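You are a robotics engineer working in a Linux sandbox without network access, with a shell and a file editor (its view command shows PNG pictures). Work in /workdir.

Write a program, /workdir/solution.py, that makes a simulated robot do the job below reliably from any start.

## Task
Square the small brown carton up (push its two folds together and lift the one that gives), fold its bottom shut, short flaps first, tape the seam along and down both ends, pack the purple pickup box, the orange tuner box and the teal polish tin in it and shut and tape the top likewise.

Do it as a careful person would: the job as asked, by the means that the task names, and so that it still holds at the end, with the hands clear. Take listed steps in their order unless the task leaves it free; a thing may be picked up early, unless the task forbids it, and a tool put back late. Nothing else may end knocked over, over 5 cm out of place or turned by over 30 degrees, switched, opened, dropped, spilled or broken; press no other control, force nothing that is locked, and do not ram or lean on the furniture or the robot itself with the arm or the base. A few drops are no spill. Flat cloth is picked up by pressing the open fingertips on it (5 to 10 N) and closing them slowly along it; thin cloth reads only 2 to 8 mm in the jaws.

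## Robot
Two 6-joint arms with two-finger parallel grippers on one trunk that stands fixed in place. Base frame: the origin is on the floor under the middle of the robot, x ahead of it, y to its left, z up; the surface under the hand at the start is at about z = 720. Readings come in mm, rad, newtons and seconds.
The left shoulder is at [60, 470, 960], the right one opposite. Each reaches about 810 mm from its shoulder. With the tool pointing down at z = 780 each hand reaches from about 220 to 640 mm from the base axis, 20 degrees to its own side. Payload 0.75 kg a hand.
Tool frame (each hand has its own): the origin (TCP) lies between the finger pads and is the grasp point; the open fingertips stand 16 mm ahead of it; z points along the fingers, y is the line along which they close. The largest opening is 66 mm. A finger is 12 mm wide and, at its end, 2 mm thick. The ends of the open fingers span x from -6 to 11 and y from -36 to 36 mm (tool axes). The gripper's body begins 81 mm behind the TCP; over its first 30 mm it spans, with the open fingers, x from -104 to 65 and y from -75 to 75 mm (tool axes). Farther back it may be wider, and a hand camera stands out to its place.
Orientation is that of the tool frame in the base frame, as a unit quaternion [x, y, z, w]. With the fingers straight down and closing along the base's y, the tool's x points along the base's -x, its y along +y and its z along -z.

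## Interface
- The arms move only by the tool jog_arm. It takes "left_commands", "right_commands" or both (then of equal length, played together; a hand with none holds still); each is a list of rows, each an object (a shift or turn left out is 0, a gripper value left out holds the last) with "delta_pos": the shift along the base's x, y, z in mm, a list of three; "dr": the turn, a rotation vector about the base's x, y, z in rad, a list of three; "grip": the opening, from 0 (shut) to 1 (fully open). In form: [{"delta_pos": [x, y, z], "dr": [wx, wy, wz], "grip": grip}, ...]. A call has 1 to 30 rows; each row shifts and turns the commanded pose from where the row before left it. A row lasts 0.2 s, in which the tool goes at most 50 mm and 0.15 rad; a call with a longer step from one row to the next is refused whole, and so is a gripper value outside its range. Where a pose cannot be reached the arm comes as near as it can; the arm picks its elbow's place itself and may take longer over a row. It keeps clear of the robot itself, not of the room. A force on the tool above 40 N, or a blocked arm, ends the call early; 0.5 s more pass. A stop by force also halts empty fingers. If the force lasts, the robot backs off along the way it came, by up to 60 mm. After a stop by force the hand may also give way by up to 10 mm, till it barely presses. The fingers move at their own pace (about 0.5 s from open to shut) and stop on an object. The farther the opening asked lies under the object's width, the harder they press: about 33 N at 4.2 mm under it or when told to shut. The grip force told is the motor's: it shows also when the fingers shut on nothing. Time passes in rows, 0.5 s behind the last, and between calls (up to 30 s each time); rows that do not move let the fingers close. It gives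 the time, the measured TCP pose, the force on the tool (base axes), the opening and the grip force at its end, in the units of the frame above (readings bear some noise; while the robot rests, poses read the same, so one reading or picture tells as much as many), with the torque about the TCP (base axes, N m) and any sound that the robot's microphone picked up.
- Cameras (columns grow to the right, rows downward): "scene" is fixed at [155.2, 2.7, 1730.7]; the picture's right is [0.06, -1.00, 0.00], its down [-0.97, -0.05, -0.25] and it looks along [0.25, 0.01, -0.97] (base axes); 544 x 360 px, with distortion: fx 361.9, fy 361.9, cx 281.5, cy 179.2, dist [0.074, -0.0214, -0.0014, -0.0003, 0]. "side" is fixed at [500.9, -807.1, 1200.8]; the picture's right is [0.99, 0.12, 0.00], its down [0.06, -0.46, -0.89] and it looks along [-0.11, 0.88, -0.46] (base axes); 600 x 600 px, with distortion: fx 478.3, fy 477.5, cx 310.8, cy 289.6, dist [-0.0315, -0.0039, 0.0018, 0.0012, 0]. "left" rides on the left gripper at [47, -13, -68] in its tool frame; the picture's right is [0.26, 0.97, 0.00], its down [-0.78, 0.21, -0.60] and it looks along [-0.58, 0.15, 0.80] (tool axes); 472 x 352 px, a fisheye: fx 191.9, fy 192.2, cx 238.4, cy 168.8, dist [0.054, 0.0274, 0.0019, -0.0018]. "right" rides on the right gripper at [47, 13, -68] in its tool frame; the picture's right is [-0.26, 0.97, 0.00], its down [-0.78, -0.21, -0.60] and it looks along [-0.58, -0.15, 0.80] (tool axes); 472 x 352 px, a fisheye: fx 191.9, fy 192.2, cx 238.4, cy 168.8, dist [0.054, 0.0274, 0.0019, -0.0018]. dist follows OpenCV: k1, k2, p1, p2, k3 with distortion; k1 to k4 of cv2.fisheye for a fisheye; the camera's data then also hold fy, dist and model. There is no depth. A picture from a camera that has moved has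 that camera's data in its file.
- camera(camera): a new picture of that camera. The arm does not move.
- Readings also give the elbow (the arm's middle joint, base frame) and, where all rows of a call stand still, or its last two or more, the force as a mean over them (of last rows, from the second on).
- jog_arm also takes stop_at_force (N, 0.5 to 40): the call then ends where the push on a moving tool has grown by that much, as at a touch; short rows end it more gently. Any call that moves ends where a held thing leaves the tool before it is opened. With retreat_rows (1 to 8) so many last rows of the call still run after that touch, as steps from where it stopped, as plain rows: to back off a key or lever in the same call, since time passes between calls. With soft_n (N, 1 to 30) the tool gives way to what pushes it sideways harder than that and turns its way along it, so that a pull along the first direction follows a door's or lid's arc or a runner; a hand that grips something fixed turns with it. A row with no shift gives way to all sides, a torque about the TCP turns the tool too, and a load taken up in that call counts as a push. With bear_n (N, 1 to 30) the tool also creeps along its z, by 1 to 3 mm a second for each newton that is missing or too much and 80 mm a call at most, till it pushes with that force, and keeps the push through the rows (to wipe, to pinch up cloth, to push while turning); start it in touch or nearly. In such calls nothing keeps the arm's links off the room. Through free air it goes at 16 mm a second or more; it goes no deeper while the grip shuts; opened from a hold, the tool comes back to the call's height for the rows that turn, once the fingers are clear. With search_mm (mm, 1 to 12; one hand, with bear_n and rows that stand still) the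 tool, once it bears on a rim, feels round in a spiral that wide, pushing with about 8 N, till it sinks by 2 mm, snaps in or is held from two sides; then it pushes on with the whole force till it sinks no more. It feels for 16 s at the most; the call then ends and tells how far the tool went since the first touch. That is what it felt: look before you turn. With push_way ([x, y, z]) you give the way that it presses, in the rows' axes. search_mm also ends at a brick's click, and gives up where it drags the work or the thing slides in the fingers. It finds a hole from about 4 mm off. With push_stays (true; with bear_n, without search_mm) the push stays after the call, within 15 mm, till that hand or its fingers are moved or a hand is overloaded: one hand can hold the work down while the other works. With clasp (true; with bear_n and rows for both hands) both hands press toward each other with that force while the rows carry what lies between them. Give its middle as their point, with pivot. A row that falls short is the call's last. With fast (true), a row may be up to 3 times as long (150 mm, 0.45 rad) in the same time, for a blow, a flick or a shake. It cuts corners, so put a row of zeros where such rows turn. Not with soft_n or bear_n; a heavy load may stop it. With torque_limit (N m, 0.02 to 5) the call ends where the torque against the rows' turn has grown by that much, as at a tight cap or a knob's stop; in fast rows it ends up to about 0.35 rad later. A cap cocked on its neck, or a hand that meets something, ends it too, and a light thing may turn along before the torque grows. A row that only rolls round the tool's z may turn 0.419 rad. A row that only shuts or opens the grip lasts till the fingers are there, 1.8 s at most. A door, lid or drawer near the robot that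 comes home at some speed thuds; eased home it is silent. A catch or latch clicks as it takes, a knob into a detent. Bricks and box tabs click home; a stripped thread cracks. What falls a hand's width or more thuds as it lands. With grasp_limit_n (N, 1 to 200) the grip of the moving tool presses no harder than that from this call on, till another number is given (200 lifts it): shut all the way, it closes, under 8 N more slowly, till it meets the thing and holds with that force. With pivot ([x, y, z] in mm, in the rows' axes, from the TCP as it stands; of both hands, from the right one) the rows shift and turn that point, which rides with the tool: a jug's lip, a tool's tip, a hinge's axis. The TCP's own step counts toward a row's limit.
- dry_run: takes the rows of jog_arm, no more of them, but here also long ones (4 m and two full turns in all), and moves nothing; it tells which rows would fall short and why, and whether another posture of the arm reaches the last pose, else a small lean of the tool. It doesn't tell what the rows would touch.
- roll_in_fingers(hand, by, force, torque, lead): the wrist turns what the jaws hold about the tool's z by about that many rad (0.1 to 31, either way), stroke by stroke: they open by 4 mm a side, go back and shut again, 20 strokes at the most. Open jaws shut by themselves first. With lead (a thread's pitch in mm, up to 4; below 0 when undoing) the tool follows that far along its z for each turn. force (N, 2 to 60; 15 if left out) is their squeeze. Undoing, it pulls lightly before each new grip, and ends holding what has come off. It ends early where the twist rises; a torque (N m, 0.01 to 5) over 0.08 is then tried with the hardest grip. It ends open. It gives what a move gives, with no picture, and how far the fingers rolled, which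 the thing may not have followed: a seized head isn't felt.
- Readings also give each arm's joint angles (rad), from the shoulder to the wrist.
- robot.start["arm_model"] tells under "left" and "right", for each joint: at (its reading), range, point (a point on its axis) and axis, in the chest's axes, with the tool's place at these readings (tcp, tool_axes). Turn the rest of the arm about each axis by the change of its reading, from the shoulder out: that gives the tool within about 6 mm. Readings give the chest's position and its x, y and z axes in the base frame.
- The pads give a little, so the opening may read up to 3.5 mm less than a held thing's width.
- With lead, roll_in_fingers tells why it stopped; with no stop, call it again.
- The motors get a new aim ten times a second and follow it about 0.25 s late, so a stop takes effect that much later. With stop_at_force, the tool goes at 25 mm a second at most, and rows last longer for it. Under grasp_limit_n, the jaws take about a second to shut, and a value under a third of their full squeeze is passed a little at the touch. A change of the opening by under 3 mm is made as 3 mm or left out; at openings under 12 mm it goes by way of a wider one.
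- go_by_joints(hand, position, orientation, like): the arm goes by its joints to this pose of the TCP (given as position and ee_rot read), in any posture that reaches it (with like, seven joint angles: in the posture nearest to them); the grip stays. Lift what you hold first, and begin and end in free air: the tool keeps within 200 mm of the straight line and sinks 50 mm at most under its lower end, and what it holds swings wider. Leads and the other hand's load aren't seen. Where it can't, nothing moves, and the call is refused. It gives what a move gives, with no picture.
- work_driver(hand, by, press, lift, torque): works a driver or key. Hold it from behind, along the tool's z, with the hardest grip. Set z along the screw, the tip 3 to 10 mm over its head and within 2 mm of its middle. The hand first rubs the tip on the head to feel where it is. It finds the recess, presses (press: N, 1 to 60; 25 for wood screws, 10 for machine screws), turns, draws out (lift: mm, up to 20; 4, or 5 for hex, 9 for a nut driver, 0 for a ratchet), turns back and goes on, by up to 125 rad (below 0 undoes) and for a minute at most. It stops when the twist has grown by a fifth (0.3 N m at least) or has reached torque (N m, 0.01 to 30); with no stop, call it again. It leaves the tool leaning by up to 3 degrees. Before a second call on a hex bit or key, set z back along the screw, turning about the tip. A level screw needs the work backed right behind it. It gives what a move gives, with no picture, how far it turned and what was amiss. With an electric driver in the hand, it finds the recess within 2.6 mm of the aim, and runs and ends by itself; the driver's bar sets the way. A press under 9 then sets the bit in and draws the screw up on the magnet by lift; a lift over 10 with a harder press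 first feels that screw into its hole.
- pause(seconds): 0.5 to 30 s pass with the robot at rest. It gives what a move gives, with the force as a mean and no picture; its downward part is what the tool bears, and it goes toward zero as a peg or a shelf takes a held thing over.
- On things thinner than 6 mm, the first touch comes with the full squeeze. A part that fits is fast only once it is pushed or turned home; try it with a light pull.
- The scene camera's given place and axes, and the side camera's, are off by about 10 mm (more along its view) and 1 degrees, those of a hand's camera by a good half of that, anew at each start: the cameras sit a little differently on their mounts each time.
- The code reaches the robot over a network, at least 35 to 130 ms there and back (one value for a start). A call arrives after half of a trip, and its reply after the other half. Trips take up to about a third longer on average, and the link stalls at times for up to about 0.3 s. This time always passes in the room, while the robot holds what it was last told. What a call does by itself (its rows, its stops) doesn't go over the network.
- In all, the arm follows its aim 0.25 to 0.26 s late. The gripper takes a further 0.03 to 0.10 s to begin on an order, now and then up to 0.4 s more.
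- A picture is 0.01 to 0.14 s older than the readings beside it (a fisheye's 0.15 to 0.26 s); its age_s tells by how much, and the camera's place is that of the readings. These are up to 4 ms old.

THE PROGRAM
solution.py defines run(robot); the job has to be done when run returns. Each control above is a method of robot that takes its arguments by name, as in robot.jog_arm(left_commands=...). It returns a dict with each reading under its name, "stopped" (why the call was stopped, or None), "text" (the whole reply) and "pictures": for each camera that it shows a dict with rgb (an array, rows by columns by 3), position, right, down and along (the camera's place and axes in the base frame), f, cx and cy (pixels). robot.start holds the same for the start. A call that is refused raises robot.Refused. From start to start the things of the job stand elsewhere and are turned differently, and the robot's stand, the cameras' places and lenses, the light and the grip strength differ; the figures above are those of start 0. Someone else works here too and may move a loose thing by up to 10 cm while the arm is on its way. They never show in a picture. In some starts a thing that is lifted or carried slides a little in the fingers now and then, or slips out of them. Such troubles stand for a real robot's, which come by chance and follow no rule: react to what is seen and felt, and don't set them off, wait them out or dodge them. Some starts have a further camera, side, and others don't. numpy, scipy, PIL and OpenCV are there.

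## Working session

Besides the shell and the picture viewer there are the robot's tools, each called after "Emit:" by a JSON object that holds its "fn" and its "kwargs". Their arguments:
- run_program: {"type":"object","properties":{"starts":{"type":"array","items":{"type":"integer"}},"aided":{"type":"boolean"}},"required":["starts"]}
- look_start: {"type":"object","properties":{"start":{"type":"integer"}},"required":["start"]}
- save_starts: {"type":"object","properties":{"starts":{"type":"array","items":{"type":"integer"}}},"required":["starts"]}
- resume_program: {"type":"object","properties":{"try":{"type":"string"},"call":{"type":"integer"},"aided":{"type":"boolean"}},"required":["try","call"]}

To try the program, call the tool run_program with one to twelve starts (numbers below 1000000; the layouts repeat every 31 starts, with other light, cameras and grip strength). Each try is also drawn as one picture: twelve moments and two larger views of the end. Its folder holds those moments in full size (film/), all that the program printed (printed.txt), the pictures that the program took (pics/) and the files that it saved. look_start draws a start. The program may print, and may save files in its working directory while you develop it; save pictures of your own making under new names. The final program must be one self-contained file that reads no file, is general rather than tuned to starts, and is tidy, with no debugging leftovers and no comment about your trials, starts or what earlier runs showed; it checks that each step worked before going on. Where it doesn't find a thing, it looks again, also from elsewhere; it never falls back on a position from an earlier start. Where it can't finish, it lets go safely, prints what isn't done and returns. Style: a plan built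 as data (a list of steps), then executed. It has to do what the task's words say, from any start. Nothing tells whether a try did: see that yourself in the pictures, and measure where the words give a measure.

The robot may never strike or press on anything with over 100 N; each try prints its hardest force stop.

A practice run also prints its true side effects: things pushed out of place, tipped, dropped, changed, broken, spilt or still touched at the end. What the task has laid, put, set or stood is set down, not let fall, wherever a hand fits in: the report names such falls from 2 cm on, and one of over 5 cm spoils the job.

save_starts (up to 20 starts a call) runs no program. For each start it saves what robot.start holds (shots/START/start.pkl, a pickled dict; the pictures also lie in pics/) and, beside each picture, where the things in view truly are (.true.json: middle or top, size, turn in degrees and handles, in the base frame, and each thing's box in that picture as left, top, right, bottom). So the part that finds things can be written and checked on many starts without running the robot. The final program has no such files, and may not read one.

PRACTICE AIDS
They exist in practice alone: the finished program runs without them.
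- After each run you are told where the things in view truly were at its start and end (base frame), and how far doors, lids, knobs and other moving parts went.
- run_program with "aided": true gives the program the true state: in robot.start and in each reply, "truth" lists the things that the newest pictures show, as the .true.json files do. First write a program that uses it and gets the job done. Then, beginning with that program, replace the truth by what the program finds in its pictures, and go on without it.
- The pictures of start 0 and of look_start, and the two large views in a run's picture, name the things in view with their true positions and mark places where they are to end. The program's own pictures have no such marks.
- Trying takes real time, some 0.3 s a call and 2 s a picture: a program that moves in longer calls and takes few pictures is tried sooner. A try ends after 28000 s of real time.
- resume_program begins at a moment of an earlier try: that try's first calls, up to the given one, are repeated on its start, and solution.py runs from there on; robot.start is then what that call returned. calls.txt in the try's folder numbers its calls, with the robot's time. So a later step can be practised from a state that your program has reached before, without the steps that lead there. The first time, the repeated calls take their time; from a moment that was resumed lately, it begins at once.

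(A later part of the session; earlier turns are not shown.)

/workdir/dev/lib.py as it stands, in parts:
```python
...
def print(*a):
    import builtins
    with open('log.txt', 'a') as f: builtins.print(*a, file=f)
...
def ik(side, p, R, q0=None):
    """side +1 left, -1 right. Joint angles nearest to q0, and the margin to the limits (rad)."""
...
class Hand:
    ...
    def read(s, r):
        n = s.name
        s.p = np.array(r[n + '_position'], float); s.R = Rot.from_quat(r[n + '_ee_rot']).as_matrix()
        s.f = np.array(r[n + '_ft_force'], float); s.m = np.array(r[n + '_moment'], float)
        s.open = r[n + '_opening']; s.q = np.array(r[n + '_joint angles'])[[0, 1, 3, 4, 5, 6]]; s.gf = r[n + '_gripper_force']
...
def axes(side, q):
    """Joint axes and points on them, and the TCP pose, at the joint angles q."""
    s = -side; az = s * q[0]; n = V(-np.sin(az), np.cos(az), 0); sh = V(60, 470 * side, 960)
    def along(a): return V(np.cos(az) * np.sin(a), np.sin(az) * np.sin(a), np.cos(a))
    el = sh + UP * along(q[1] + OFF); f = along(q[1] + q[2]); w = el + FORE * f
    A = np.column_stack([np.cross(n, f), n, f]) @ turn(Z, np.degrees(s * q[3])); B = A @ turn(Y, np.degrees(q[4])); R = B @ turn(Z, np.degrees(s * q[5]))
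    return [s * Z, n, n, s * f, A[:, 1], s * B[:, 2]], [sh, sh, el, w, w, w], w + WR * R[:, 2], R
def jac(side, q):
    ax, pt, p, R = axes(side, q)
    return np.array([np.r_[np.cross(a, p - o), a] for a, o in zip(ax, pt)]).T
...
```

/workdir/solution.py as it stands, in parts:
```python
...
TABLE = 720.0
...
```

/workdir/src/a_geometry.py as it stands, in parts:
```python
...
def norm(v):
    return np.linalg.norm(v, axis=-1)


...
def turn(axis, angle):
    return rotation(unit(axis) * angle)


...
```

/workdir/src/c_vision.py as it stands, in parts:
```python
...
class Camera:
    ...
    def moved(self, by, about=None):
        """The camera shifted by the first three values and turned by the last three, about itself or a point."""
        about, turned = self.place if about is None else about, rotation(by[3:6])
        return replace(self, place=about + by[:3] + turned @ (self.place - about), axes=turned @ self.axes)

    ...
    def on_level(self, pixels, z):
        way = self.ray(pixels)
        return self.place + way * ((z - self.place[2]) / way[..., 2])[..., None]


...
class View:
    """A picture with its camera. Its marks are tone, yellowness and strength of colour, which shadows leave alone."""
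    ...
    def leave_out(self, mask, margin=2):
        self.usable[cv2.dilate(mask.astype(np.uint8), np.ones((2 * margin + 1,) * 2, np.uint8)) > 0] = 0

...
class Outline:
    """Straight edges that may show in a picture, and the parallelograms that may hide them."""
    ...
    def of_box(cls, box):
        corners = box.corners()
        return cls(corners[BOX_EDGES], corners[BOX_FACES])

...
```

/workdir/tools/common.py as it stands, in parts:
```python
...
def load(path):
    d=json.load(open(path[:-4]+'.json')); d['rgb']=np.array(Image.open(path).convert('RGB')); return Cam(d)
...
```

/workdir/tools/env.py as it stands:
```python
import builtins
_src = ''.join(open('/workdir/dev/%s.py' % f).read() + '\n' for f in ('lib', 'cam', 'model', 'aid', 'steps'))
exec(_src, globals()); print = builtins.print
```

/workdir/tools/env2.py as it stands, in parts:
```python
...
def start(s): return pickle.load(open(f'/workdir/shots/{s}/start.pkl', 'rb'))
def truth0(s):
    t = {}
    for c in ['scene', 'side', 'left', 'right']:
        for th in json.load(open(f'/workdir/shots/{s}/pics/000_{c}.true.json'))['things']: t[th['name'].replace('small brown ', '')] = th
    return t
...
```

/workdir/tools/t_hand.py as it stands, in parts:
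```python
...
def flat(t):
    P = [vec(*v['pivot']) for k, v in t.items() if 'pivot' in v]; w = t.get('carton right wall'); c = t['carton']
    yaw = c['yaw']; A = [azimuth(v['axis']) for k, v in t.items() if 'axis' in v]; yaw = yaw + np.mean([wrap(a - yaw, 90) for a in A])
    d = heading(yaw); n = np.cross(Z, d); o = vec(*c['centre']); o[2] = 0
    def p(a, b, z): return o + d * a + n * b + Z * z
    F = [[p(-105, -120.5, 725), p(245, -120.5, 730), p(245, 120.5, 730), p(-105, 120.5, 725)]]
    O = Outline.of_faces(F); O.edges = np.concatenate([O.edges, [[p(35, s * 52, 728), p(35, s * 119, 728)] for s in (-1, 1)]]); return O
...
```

```bash
cd /workdir && cat > tools/t_cal.py <<'E'
exec(open('/workdir/tools/t_hand.py').read().split('ims = []')[0]); import glob
out = {}
for s in (0, 5, 28):
    t = truth0(s); O = flat(t)
    for k in ('order board', 'purple pickup box', 'orange tuner box'): O = O + Outline.of_box(Box(vec(*t[k]['centre']), turn(Z, t[k]['yaw']), vec(*t[k]['size'])))
    for c in ('left', 'right'):
        out[s, c] = []
        for fn in sorted(glob.glob(f'/workdir/runs/060_start{s}/s*_{c}.pkl')):
            pic, _, H = pickle.load(open(fn, 'rb')); p, R, q, _ = H[c]
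            v = View(pic); v.leave_out((v.tone < np.median(v.tone[v.tone > 4]) - 0.55) & (v.redness + v.yellowness < 0.45), 2)
            model = lambda x: [(v, v.camera.moved(x, p), O)]; sp = [10] * 3 + [4] * 3
            best = max((fit(model, np.zeros(6), sp, (6, 5, 4, 3, 2, 1.5), start=np.r_[0, 0, 0, a]) for a in np.r_[np.zeros((1, 3)), CORNERS * 3, np.eye(3) * 5, -np.eye(3) * 5]), key=lambda f: f.score)
            f = fit(model, np.zeros(6), sp, (2, 2, 1.5, 1, 1, 0.8, 0.7), start=best.values); out[s, c].append((p, R, q, f))
            if s == 5: print(c[0], np.degrees(q).round(), f.values, 'tool', f.values[:3] @ R, f.values[3:] @ R, 'm%.2f n%d' % (f.match, f.count))
pickle.dump({k: [(p, R, q, f.values, f.match, f.doubt) for p, R, q, f in v] for k, v in out.items()}, open('/workdir/view/cal.pkl', 'wb'))
E
time python3 tools/t_cal.py | sed 's/  */ /g; s/\[ /[/g; s/\. / /g'
cat > tools/t_reg.py <<'E'
exec(open('/workdir/tools/env.py').read())
D = pickle.load(open('/workdir/view/cal.pkl', 'rb'))
for (s, c), rows in D.items():
    side = 1 if c == 'left' else -1; rows = [r for r in rows if r[4] > 0.5]; print(s, c, len(rows), 'raw', np.sqrt(np.mean([r[3] ** 2 for r in rows], 0)), end=' ')
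    def cols(p, R, q, kind):
        J = jac(side, q) * np.r_[[np.pi / 180] * 3, 1, 1, 1][:, None]; M = np.block([[R, 0 * R], [0 * R, R]]); ax, pt, _, _ = axes(side, q)
        g = np.array([np.cross(p - R[:, 2] * 130 - o, -Z) @ a for a, o in zip(ax, pt)]) / 200
        return np.hstack([{'j': J, 'm': M, 'w': np.eye(6), 'g': (J * g)[:, 1:5], 's': (J * np.tanh(g * 10))[:, 1:]}[k] for k in kind])
    for kind in ('m', 'j', 'jm', 'jmg', 'jms'):
        W = np.r_[1, 1, 1, 3, 3, 3]; A = [cols(p, R, q, kind) * W[:, None] for p, R, q, *_ in rows]; y = [r[3] * W for r in rows]; E = []
        for i in range(len(rows)):
            a = np.vstack(A[:i] + A[i + 1:]); x = np.linalg.solve(a.T @ a + 0.05 * np.eye(a.shape[1]), a.T @ np.concatenate(y[:i] + y[i + 1:])); E.append((y[i] - A[i] @ x) / W)
        E = np.array(E); print('| %s %.1f %.2f' % (kind, np.sqrt((E[:, :3] ** 2).mean()), np.sqrt((E[:, 3:] ** 2).mean())), end=' ')
        if kind == 'jm': keep = x
    print('\n     jm', keep)
E
python3 tools/t_reg.py | sed 's/  */ /g; s/\[ /[/g; s/\. / /g'
```

```text
l [64 5 114 160 -23 1.] [2.7 -10.3 1.4 0.9 -2.7 -2.8] tool [9.5 -0.1 5.1] [0.7 0.7 3.8] m0.68 n236
l [55 37 58 -8 89 117.] [5.9 0.4 2.3 4 -2.5 -0.4] tool [-3.5 -5 -1.8] [0.4 -4.7 0.4] m0.74 n127
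l [46 23 87 29 58 49.] [0.1 -1.2 -6.5 3.9 -1.5 -2.2] tool [-1.5 1.6 6.3] [-3.9 -1.6 2.1] m0.74 n167
l [66 15 96 -19 66 101.] [9.9 -2.8 2.8 3.3 -2.8 -0.9] tool [-7.8 -7.2 0.2] [-1.3 -3.9 1.7] m0.72 n172
l [41 41 52 26 79 133.] [-1.7 0.7 -6.2 4.3 -1.7 -1.5] tool [-3.3 0.3 5.5] [1.4 -4.4 1.3] m0.67 n209
l [32 -9 131 8 32 -134.] [-0.4 -2.2 0.7 3.7 -0.1 -2.9] tool [-1 2.2 -0.1] [2.7 -0.1 3.9] m0.69 n195
l [41 27 88 39 52 83.] [-1.3 -0.3 -7.1 3.7 -0.5 -3.1] tool [-3.2 2.2 6.1] [-2.9 -3.1 2.4] m0.69 n148
l [28 9 104 11 57 -131.] [-0.9 -1.1 1.2 4.1 0.1 -2.4] tool [-1.3 0.9 -1 ] [3.8 1.1 2.6] m0.68 n171
l [47 22 82 10 60 -139.] [-0.3 1.8 -3.5 3.5 -1.3 -1.7] tool [-0.7 -2.7 2.8] [3.4 0.6 2.3] m0.73 n198
l [39 37 59 4 86 156.] [2.6 2.3 0 4.3 -1 -0.9] tool [-0.8 -3.4 -0.3] [2.8 -3.4 0.6] m0.66 n173
l [53 13 105 26 37 59.] [0.5 -2 -4.1 3.4 -1.3 -2.7] tool [-0.3 0.3 4.6] [-3.1 -1 3.2] m0.74 n192
l [38 27 72 -0 89 -80.] [0.6 0.3 2.8 3.8 -1.5 -0.8] tool [0.6 0 -2.8] [0.5 4.2 0.2] m0.66 n210
l [54 32 65 -2 74 -124.] [1.7 2.4 -1.8 3.2 -1.8 -0.9] tool [1.6 -2.6 1.7] [3 1.8 1.4] m0.73 n175
l [41 27 75 -3 77 -156.] [0.8 0.9 1.8 4.2 -1.5 -1 ] tool [0.5 -1.1 -1.7] [4.4 0.2 1.2] m0.68 n176
l [67 30 76 -6 61 68.] [6.8 -1.4 -0.2 3.2 -2.6 -1.1] tool [-6.7 -1.2 1.6] [-3 -2.3 2 ] m0.72 n236
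l [40 31 66 -3 92 -95.] [1 0.5 2.7 3.8 -1.3 -0.4] tool [1.2 -0 -2.7] [1.7 3.7 -0.1] m0.69 n179
r [41 35 60 3 99 -61.] [-2.5 1.9 0.9 -0.4 -3.1 6.2] tool [-2.3 2.2 -0.6] [3.4 2.4 -5.6] m0.60 n155
r [37 13 97 6 68 -89.] [-3.1 -10.4 2.3 0.3 -4.1 6.9] tool [6.7 8.2 -3.3] [2.9 1.7 -7.3] m0.55 n137
r [74 33 69 148 -85 9.] [-4.9 3.3 8.8 -4.1 -1.2 5.5] tool [0.8 -0.1 -10.6] [-2.9 0 -6.3] m0.60 n103
r [12 17 103 36 76 -54.] [-9.8 -5.8 -2 -1.4 -5.2 6 ] tool [11 3.2 1.5] [3.3 1.9 -7.1] m0.55 n121
r [44 12 101 9 53 102.] [-5.8 0.2 2.5 -2.8 -4.6 6.5] tool [3.4 -4.5 -2.8] [-1.5 -3.3 -7.6] m0.49 n99
r [63 8 115 -21 42 96.] [-3.7 -4.8 0.5 0.1 -3.2 7.3] tool [1.6 -5.4 -2.3] [-3.2 -1.2 -7.2] m0.38 n145
r [41 25 83 11 77 13.] [-2.4 -8 5.6 -0.1 -3.9 6.8] tool [6.4 -5.4 -5.7] [2.7 -2.4 -6.9] m0.58 n155
r [51 18 91 2 69 41.] [-1.4 -8.5 5.3 0 -3.5 7.4] tool [2.8 -7.9 -5.7] [0.5 -3.2 -7.6] m0.44 n199
r [57 12 106 -8 54 39.] [9.1 -10 -6.4 2.3 -0.8 8.9] tool [-3.6 -12.5 7.3] [-3.4 -1.6 -8.4] m0.41 n151
r [69 19 96 147 -62 10.] [1.9 -10.1 8.9 -0.6 -0.2 6.8] tool [-8.7 8.5 -6.1] [0.1 2.9 -6.2] m0.45 n127
r [59 27 79 159 -79 71.] [-5.5 -0.1 8.6 -3 -1.6 6.3] tool [-2.7 2.7 -9.5] [-0.8 3.3 -6.3] m0.54 n155
r [30 17 98 15 66 -98.] [-3.4 -13.7 -0.1 0.7 -4.2 6.7] tool [9.6 10.1 -2.4] [2.3 1.5 -7.5] m0.55 n137
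r [52 10 103 -2 62 2.] [-5.5 0.2 4.5 -1.9 -4.2 7 ] tool [2.9 4.2 -4.9] [3.9 -1.4 -7.3] m0.53 n93
r [39 23 81 3 72 -155.] [-4.4 -8.9 7.2 -0 -3.8 6.8] tool [-6.1 7.1 -7.9] [-0.7 3.2 -7.1] m0.55 n187
r [39 42 55 12 91 116.] [-7.2 -2.4 8.9 -0.4 -4.3 6.9] tool [0.2 -9.2 -7.3] [-3.2 -2.7 -7 ] m0.66 n91
r [60 10 100 -8 67 36.] [-2.2 1.3 5.4 -2 -3.6 7 ] tool [0.7 1.7 -5.7] [2.6 -2.8 -7.2] m0.58 n136
0 left 15 raw [2.8 4 5.2 2.6 1.8 1.4] | m 4.1 1.98 | j 3.4 0.62 | jm 3.2 0.63 | jmg 3.3 0.67 | jms 3.3 0.66 
 jm [1.3 0.5 -0.6 -3.7 0 2 -0.6 -2.9 -1.1 -0.3 -0.2 -1.7]
0 right 9 raw [5.7 5.6 9.4 4.4 4.3 5 ] | m 5.5 3.53 | j 4.9 0.63 | jm 3.8 0.76 | jmg 3.9 0.86 | jms 3.6 0.81 
 jm [2.1 0.8 -0.2 -6.4 -0.3 -0.3 -5.1 -3.5 1.1 0 -0.1 -0.8]
5 left 16 raw [3.6 3 3.5 3.7 1.7 1.8] | m 3.4 2.42 | j 2.9 0.62 | jm 2.3 0.49 | jmg 2.2 0.48 | jms 2.2 0.50 
 jm [1.2 1.4 -1.7 -3.9 1.5 0.9 -2.4 -1 -3.1 -0.2 -0.4 0 ]
5 right 11 raw [5.1 6.7 5.8 1.8 3.7 6.6] | m 5.2 2.17 | j 4.4 0.87 | jm 4.6 0.84 | jmg 4.5 0.91 | jms 4.3 0.91 
 jm [1.3 -1.5 1.5 -3.1 -0.8 -3.6 1.6 -0.4 -1.2 0.9 -0.4 -1.3]
28 left 15 raw [5.9 6.1 11.7 2.9 3.1 7 ] | m 3.5 1.50 | j 6.3 1.38 | jm 3.2 0.60 | jmg 3.2 0.65 | jms 3.1 0.64 
 jm [1 1.1 -1.2 -2.4 0.3 -2.5 2.2 5.5 -15.2 0.6 -0.6 3.3]
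28 right 15 raw [5.7 6.8 9.8 3.4 3 0.8] | m 5.3 2.71 | j 3.9 0.67 | jm 2.7 0.47 | jmg 2.7 0.46 | jms 2.7 0.47 
 jm [-1.7 -1 1.3 4.4 -0.8 -1.7 3.4 3.2 -8.5 0.4 -0.5 -2 ]
real	0m25.973s
user	0m26.009s
sys	0m0.100s
```

```bash
cd /workdir && cat > tools/t_sag.py <<'E'
exec(open('/workdir/tools/env.py').read()); import json, glob
print({json.dumps(t['foot_top_z'][0]) for s in range(31) for c in ('scene','left') for t in json.load(open(f'/workdir/shots/{s}/pics/000_{c}.true.json'))['things'] if t['name']=='order board'})
for s in (0, 5, 28):
    H = pickle.load(open(f'/workdir/runs/060_start{s}/state.pkl', 'rb')); S = [pickle.loads(H[k]) for k in sorted(H)]
    for c in ('left', 'right'):
        side = 1 if c == 'left' else -1; rows = []; last = None; fk = []
        for st in S:
            h = st[c]; qc, _ = ik(side, h['cp'], h['cR'], h['q']); qm, _ = ik(side, h['p'], h['R'], h['q']); fk.append(np.linalg.norm(axes(side, h['q'])[2] - h['p']))
            if last is not None and np.abs(qc - last).max() > 0.02 and abs(qc[4]) > 0.35 and np.abs(qc - last)[1:3].min() > 0.04:
                ax, pt, p, R = axes(side, qm); lev = lambda P, j: np.cross(P - pt[j], -Z) @ ax[j] / 100
                rows.append((np.degrees(qm - qc), np.clip(np.degrees(qc - last) / 2, -1, 1), [[lev(P, j) for P in (pt[2], pt[3], p)] for j in range(6)], h['f']))
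            last = qc
        e, d, g, f = map(np.array, zip(*rows)); print(s, c, len(e), 'fk %.1f' % max(fk), 'f', np.abs(f).mean(0), end=' ')
        for j in range(6):
            use = {0: [], 1: [0, 1, 2], 2: [1, 2], 3: [2], 4: [2], 5: []}[j]; A = np.column_stack([d[:, j]] + [g[:, j, k] for k in use]); x = np.linalg.lstsq(A, e[:, j], rcond=None)[0]
            print('| q%d' % (j + 1), ' '.join('%.2f' % v for v in x), '(%.2f>%.2f)' % (e[:, j].std(), (e[:, j] - A @ x).std()), end=' ')
        print()
E
python3 tools/t_sag.py; python3 - <<'E'
import pickle
d=pickle.load(open('/workdir/shots/8/start.pkl','rb')); print(d['arm_model']['left'])
E
```

```text
{'720.0'}
0 left 23 fk 1.1 f [1.9 2.  0.9] | q1 -0.10 (0.15>0.12) | q2 -0.72 0.25 -0.02 0.14 (0.66>0.21) | q3 -0.44 -0.11 0.22 (0.51>0.28) | q4 -0.17 0.15 (0.36>0.30) | q5 -0.19 0.08 (0.29>0.21) | q6 -0.18 (0.35>0.30) 
0 right 26 fk 1.0 f [1.4 1.7 1.2] | q1 -0.07 (0.16>0.15) | q2 -0.77 0.54 -0.16 0.17 (0.69>0.21) | q3 -0.56 -0.00 0.20 (0.79>0.55) | q4 -0.17 0.12 (0.27>0.22) | q5 -0.42 0.06 (0.74>0.61) | q6 -0.19 (0.29>0.22) 
5 left 24 fk 1.2 f [2.5 2.2 0.9] | q1 -0.08 (0.13>0.11) | q2 -0.74 0.15 0.18 -0.01 (0.70>0.28) | q3 -0.43 -0.21 0.32 (0.65>0.50) | q4 -0.12 0.55 (0.36>0.21) | q5 -0.13 0.03 (0.24>0.20) | q6 -0.23 (0.30>0.23) 
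5 right 27 fk 1.0 f [1.5 1.6 1.2] | q1 -0.07 (0.17>0.16) | q2 -0.76 0.54 -0.04 0.06 (0.69>0.24) | q3 -0.52 -0.49 0.65 (0.74>0.54) | q4 -0.17 0.14 (0.35>0.31) | q5 -0.43 -0.33 (0.65>0.52) | q6 -0.18 (0.28>0.20) 
28 left 23 fk 1.0 f [2.1 2.2 0.8] | q1 -0.03 (0.23>0.22) | q2 -0.68 0.24 0.06 0.07 (0.63>0.22) | q3 -0.55 -0.28 0.37 (0.62>0.32) | q4 -0.09 0.32 (0.38>0.31) | q5 -0.18 0.01 (0.32>0.27) | q6 -0.23 (0.38>0.31) 
28 right 27 fk 1.0 f [1.7 1.8 1. ] | q1 -0.03 (0.12>0.11) | q2 -0.70 0.42 -0.01 0.07 (0.62>0.16) | q3 -0.46 -0.48 0.61 (0.65>0.48) | q4 -0.13 0.19 (0.36>0.33) | q5 -0.26 -0.34 (0.57>0.52) | q6 -0.24 (0.32>0.22) 
{'at': [0.56776, 0.30142, 0.00017, 1.43815, -0.00017, 1.41913, 0.56392], 'range': [[-3.05433, 3.05433], [-1.81514, 1.22173], [0.0, 0.0], [0.03491, 3.10669], [-3.05433, 3.05433], [-1.8326, 2.19911], [-3.05433, 3.05433]], 'point': [[60.0, 470.0, -48.0], [60.0, 470.0, 0.0], [60.0, 470.0, 0.0], [183.0, 391.5, 268.8], [349.3, 285.5, 235.2], [432.4, 232.5, 218.4], [430.9, 233.4, 113.7]], 'axis': [[0.0, 0.0, -1.0], [0.5378, 0.8431, 0.0], [0.0, 0.0, 0.0], [0.5378, 0.8431, 0.0], [-0.8311, 0.5302, 0.168], [0.5378, 0.8431, 0.0002], [0.0143, -0.0094, 0.9999]], 'slides': [False, False, False, False, False, False, False], 'tcp': [429.6, 234.3, 18.7], 'tool_axes': [[-0.9999, 0.0031, 0.0135], [0.0032, 1.0, 0.0093], [-0.0135, 0.0094, -0.9999]]}
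```

```bash
cd /workdir && cat > tools/t_x.py <<'E'
exec(open('/workdir/tools/env2.py').read())
for s in range(31):
    t = truth0(s); r = start(s); cam = Camera.of(r['pictures']['scene']); v = View(r['pictures']['scene'])
    white = (v.tone > np.percentile(v.tone, 88)) & (v.redness + v.yellowness < 0.35); n, lab, st, _ = cv2.connectedComponentsWithStats(cv2.morphologyEx(white.astype(np.uint8), cv2.MORPH_OPEN, np.ones((3, 3))))
    big = np.isin(lab, [i for i in range(1, n) if st[i, 4] > 150]); P = cam.on_level(np.argwhere(big)[:, ::-1], TABLE); P = P[(P[:, 0] > 500) & (P[:, 0] < 1000)]
    near = [P[np.abs(P[:, 1] - y) < 15, 0].min() if (np.abs(P[:, 1] - y) < 15).any() else 0 for y in (100, 0, -100, -200, -300, -400)]
    print(s, np.array(near).astype(int), *[(k[-4:], np.array(t[k]['centre'][:2]).astype(int).tolist(), int(t[k]['yaw'])) for k in ('carton leaflet', 'red tape gun', 'carton') if k in t], t.get('carton leaflet', {}).get('size', ''))
E
python3 tools/t_x.py | tr -d "',()"; for r in 018 022 024 027; do sed -n '/^RESUME/,$p;' runs/${r}*/solution.py | cut -c1-220 | head -8; done; sed -n '/^def main/,$p' runs/018*/solution.py | head; cut -c1-200 runs/022*/log.txt | head -30
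```

```text
0 [601 633 668 703 757   0] rton [357 -93] -82 
1 [751 632 661 690 718 752] 
2 [  0   0 706 707 708 710] 
3 [910 623 647 672 700 834] 
4 [779 665 699 730 765 935] rton [426 6] -77 
5 [  0 612 629 647 664 843] rton [304 -135] -76 
6 [613 635 661 687   0   0] rton [307 -4] -53 
7 [  0 613 634 654 673 694] rton [420 -43] -68 
8 [500 667 692 715 745   0] rton [357 -88] -96 
9 [510   0 634 708 592 571] flet [693 -260] -103  gun [359 -492] -5 rton [366 -120] -85 [420.0 193.0 265.0]
10 [643 667 690 712   0   0]  gun [433 -453] -25 
11 [707 689 675 821 763   0] flet [743 -69] -96  gun [382 -454] 21 rton [376 -41] -98 [420.0 193.0 265.0]
12 [  0 596 623 647 674 817] rton [362 -113] -62 
13 [  0 676 707 735 765 826] rton [439 -159] -103 
14 [651 660 670 680 689 936] rton [405 -157] -95 
15 [602 635 656 686 715 990] rton [313 -117] -87 
16 [725 726 729 729 736   0]  gun [394 -403] 11 rton [460 -22] -107 
17 [657 637 617 596 581 762] flet [700 -121] -99 rton [397 -205] 129 [420.0 193.0 265.0]
18 [730 728 726 724 719 938]  gun [447 -504] -7 rton [448 -109] -104 
19 [633 632 632 632 695   0]  gun [401 -400] 0 rton [410 -25] -90 
20 [682 706 733 758   0   0] rton [410 -100] -107 
21 [  0 752 744 735 727 810] flet [827 -132] -94  gun [505 -500] -16 rton [484 -162] -87 [420.0 193.0 265.0]
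22 [573 716 723 727 734 744] 
23 [816 501 713 696 680 832] flet [775 -148] -100  gun [371 -564] 21 rton [413 -207] -103 [420.0 193.0 265.0]
24 [  0 645 662 689 713 740] rton [387 -121] -78 
25 [  0 757 734 709 683 683] rton [439 -120] -58 
26 [702 673 645 619 628 944]  gun [347 -520] 7 rton [327 -172] -69 
27 [546 786 796 806 814 986] rton [401 -125] -102 
28 [675 614 630 643 657   0] rton [358 -152] -98 
29 [593 687 687 687 695 920] rton [455 -107] -79 
30 [666 674 680 686 721   0] rton [362 -124] -121 
RESUME=(18,8)
def main(b):
    open_tube(b, true_carton(b))
    if true_carton(b).th<30: return
    stand_up(b, true_carton(b), (400,-140), 150)
    b.snap('side','scene')
RESUME=(22,38)
def main(b):
    stand_up(b, true_carton(b), (380,-170), -90)
    swivel(b, true_carton(b), (390,-130), -40)
    b.snap('side','scene')
RESUME=(24,65)
def main(b):
    L, R = b.L, b.R; b.go(L=(L.cp + Y * 60, None)); park(b, L); m = true_carton(b)
    start_flap(b, R, m, flap_frames(m, True)[1])
    m = true_carton(b); fl = flap_frames(m, True)
    def path(f, roll, phis): return [on_flap(f, p, 55, np.interp(p, (0, 90, 125), (45, 30, 18)), roll) for p in phis]
    def whole(f, roll): p = path(f, roll, [-30, 0, 45, 90, 125]); return [(p[0][0] + Z * 70, p[0][1])] + p
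    rolls = [0, 180]
def main(b):
    slide_flat(b, true_carton(b), V(385,-30,720), -78)
    open_tube(b, true_carton(b))
    stand_up(b, true_carton(b), (400,-140), -95)
    b.snap('side','scene')
16 ramp l p[379.  -9. 740.] e[ 3. -5. 10.] f[-0.  2.  4.] o40 | r p[ 442. -364.  737.] e[ 0. -3. -2.] f[ 2. -1.  3.] o40 Carton([ 412. -186.  726.] d-81 e3[-99. -16.   0.] th2.0) 
17 ramp l p[380.  -7. 739.] e[ 4. -4. 10.] f[-2.  4. 10.] o40 | r p[ 443. -363.  737.] e[  4. -15.  -3.] f[ 3. -5.  0.] o40 Carton([ 413. -185.  726.] d-81 e3[-99. -15.  -0.] th2.0) 
18 ramp l p[384.  -5. 739.] e[10.  4.  7.] f[-1.  9.  9.] o40 | r p[ 442. -360.  737.] e[  8. -25.  -3.] f[  2. -10.  -0.] o40 Carton([ 414. -182.  726.] d-81 e3[-99. -15.   0.] th2.0) 
19 ramp l p[387.  -2. 739.] e[16. 13.  3.] f[-4. 16. 12.] o40 | r p[ 443. -358.  737.] e[ 12. -36.  -4.] f[  5. -16.  -0.] o40 Carton([ 417. -180.  726.] d-82 e3[-99. -14.  -0.] th2.0) 
20 ramp l p[388.  -2. 739.] e[23. 22. -1.] f[-5. 19.  9.] o40 | r p[ 442. -357.  737.] e[ 17. -49.  -5.] f[  4. -19.  -1.] o40 Carton([ 418. -179.  726.] d-82 e3[-99. -14.  -0.] th2.0) 
21 th14 span 338.0 l p[388.  -2. 739.] e[28. 33. -9.] f[-5. 24.  7.] o40 | r p[ 442. -355.  762.] e[ 19. -51.  -6.] f[  5. -21.  -0.] o40 Carton([ 418. -178.  738.] d-82 e3[-99. -14.   0.] th11.8) 
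22 th38 span 326.9 l p[388.  -2. 739.] e[16. 13.  2.] f[-4. 13.  9.] o40 | r p[ 441. -336.  814.] e[ 10. -24.  -5.] f[ 3. -9.  2.] o40 Carton([ 417. -168.  765.] d-82 e3[-99. -15.   0.] th35.5) 
23 th100 span 230.3 l p[393. -40. 755.] e[  8.  16. -23.] f[-0.  8. -3.] o40 | r p[ 428. -264.  869.] e[  9. -10.   5.] f[ 0. -5.  6.] o40 Carton([ 417. -152.  805.] d-79 e3[-98. -19.   0.] th99.3) 
24 th120 span 182.0 l p[403. -54. 813.] e[ 17.  15. -17.] f[0. 6. 0.] o40 | r p[ 428. -255.  867.] e[ 10. -13.   4.] f[ 0. -5.  6.] o40 Carton([ 422. -155.  833.] d-81 e3[-99. -16.  -0.] th120.1) 
25 th130 span 153.9 l p[407. -69. 841.] e[ 22.  14. -14.] f[0. 6. 1.] o40 | r p[ 427. -249.  865.] e[ 13. -16.   4.] f[ 1. -6.  3.] o40 Carton([ 424. -160.  846.] d-82 e3[-99. -14.  -0.] th131.9) 
28 th100 span 192.5 l p[386. -57. 782.] e[ 1. -4.  8.] f[ 1. -1.  1.] o40 | r p[ 421. -260.  858.] e[-1. -2. -7.] f[ 1. -1. -1.] o40 Carton([ 414. -174.  787.] d-80 e3[-99. -17.  -0.] th115.1) 
29 th130 span 168.4 l p[396. -67. 829.] e[  9.  13. -24.] f[-3. 12. -1.] o40 | r p[ 430. -258.  863.] e[ 13. -22.   2.] f[  2. -10.   2.] o40 Carton([ 426. -178.  810.] d-80 e3[-99. -17.   0.] th127.9
31 th100 span 192.1 l p[387. -57. 782.] e[ 1. -5.  7.] f[-0. -1.  1.] o40 | r p[ 422. -257.  862.] e[-0.  1. -3.] f[1. 1. 1.] o40 Carton([ 420. -177.  787.] d-79 e3[-98. -19.  -1.] th116.0) lb=1
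32 th130 span 171.9 l p[396. -66. 827.] e[  9.  15. -26.] f[-4. 14.  0.] o40 | r p[ 432. -259.  863.] e[ 16. -23.   2.] f[  1. -13.   5.] o40 Carton([ 432. -180.  806.] d-80 e3[-99. -17.   0.] th126.8
34 th100 span 193.0 l p[387. -57. 783.] e[ 1. -5.  8.] f[ 1. -0.  2.] o40 | r p[ 424. -259.  861.] e[ 2. -1. -3.] f[4. 0. 0.] o40 Carton([ 425. -179.  786.] d-80 e3[-98. -18.  -0.] th116.6) lb=1
35 th130 span 171.3 l p[396. -67. 828.] e[  9.  13. -25.] f[-4. 14. -0.] o40 | r p[ 433. -260.  864.] e[ 16. -24.   3.] f[  3. -11.   3.] o40 Carton([ 436. -179.  808.] d-81 e3[-99. -15.  -0.] th126.1
36 th60 span 281.9 l p[387. -50. 750.] e[-0. -4.  6.] f[0. 1. 1.] o40 | r p[ 440. -335.  853.] e[ 1. -1.  1.] f[ 1.  0. -0.] o40 Carton([ 431. -204.  794.] d-81 e3[-99. -16.   0.] th92.0) lb=1
38 open l p[381.  -2. 890.] e[ 2. -3. -9.] f[ 2. -3. -2.] o40 | r p[ 447. -385.  852.] e[-0. -1. -0.] f[-2.  0.  0.] o40 Carton([ 431. -204.  794.] d-81 e3[-99. -16.   0.] th92.0) lb=1
   ? ik right margin -1.47 jump 1.04 [  50.6  -10.7  160.   256.1   31.4 -224.3] [ 305.8 -329.7  873.7]
   ! 39 None ["right hand out of reach, approached as far as the arm can: row 13 (row 13: the arm can't take that pose from this posture; short by 4.0 mm and 0.035 rad)"]
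   ? ik right margin -0.78 jump 0.40 [  40.3   21.   152.5  216.3   42.5 -187.7] [ 357.3 -322.8  786.7]
   ! 40 None ['right hand out of reach, approached as far as the arm can: row 1 (row 1: joint 6 at its end (1 is at the shoulder); short by 5.0 mm and 0.017 rad)']
   ? ik right margin -0.78 jump 0.28 [  40.3   21.   152.5  216.3   42.5 -187.7] [ 357.3 -322.8  786.7]
   ! 41 None ['right hand out of reach, approached as far as the arm can: row 1 (row 1: joint 6 at its end (1 is at the shoulder); short by 8.0 mm and 0.035 rad)']
41 at flap r p[ 344. -345.  879.] e[0. 0. 0.] f[0. 0. 2.] o40 Carton([ 431. -204.  794.] d-81 e3[-99. -16.   0.] th92.0) lb=1
[  22.5  -11.9  156.4  167.2    9.  -174.7]
   ? ik right margin -0.07 jump 0.02 [  22.6  -12.   156.5  168.5    9.  -175.9] [ 343.8 -344.9  878.9]
42 pinched r p[ 345. -346.  879.] e[ 1. -1. -0.] f[-0. -0.  1.] o0 Carton([ 431. -204.  794.] d-81 e3[-99. -16.   0.] th92.0) lb=1
   ? ik right margin 0.10 jump 1.40 [  22.6  -15.1  155.5  158.9    5.1 -166.2] [ 344.  -345.1  891.3]
   ! 44 None ["right hand out of reach, approached as far as the arm can: row 2 (row 2: the arm can't take that pose from this posture; short by 5.0 mm and 0.0 rad)"]
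```

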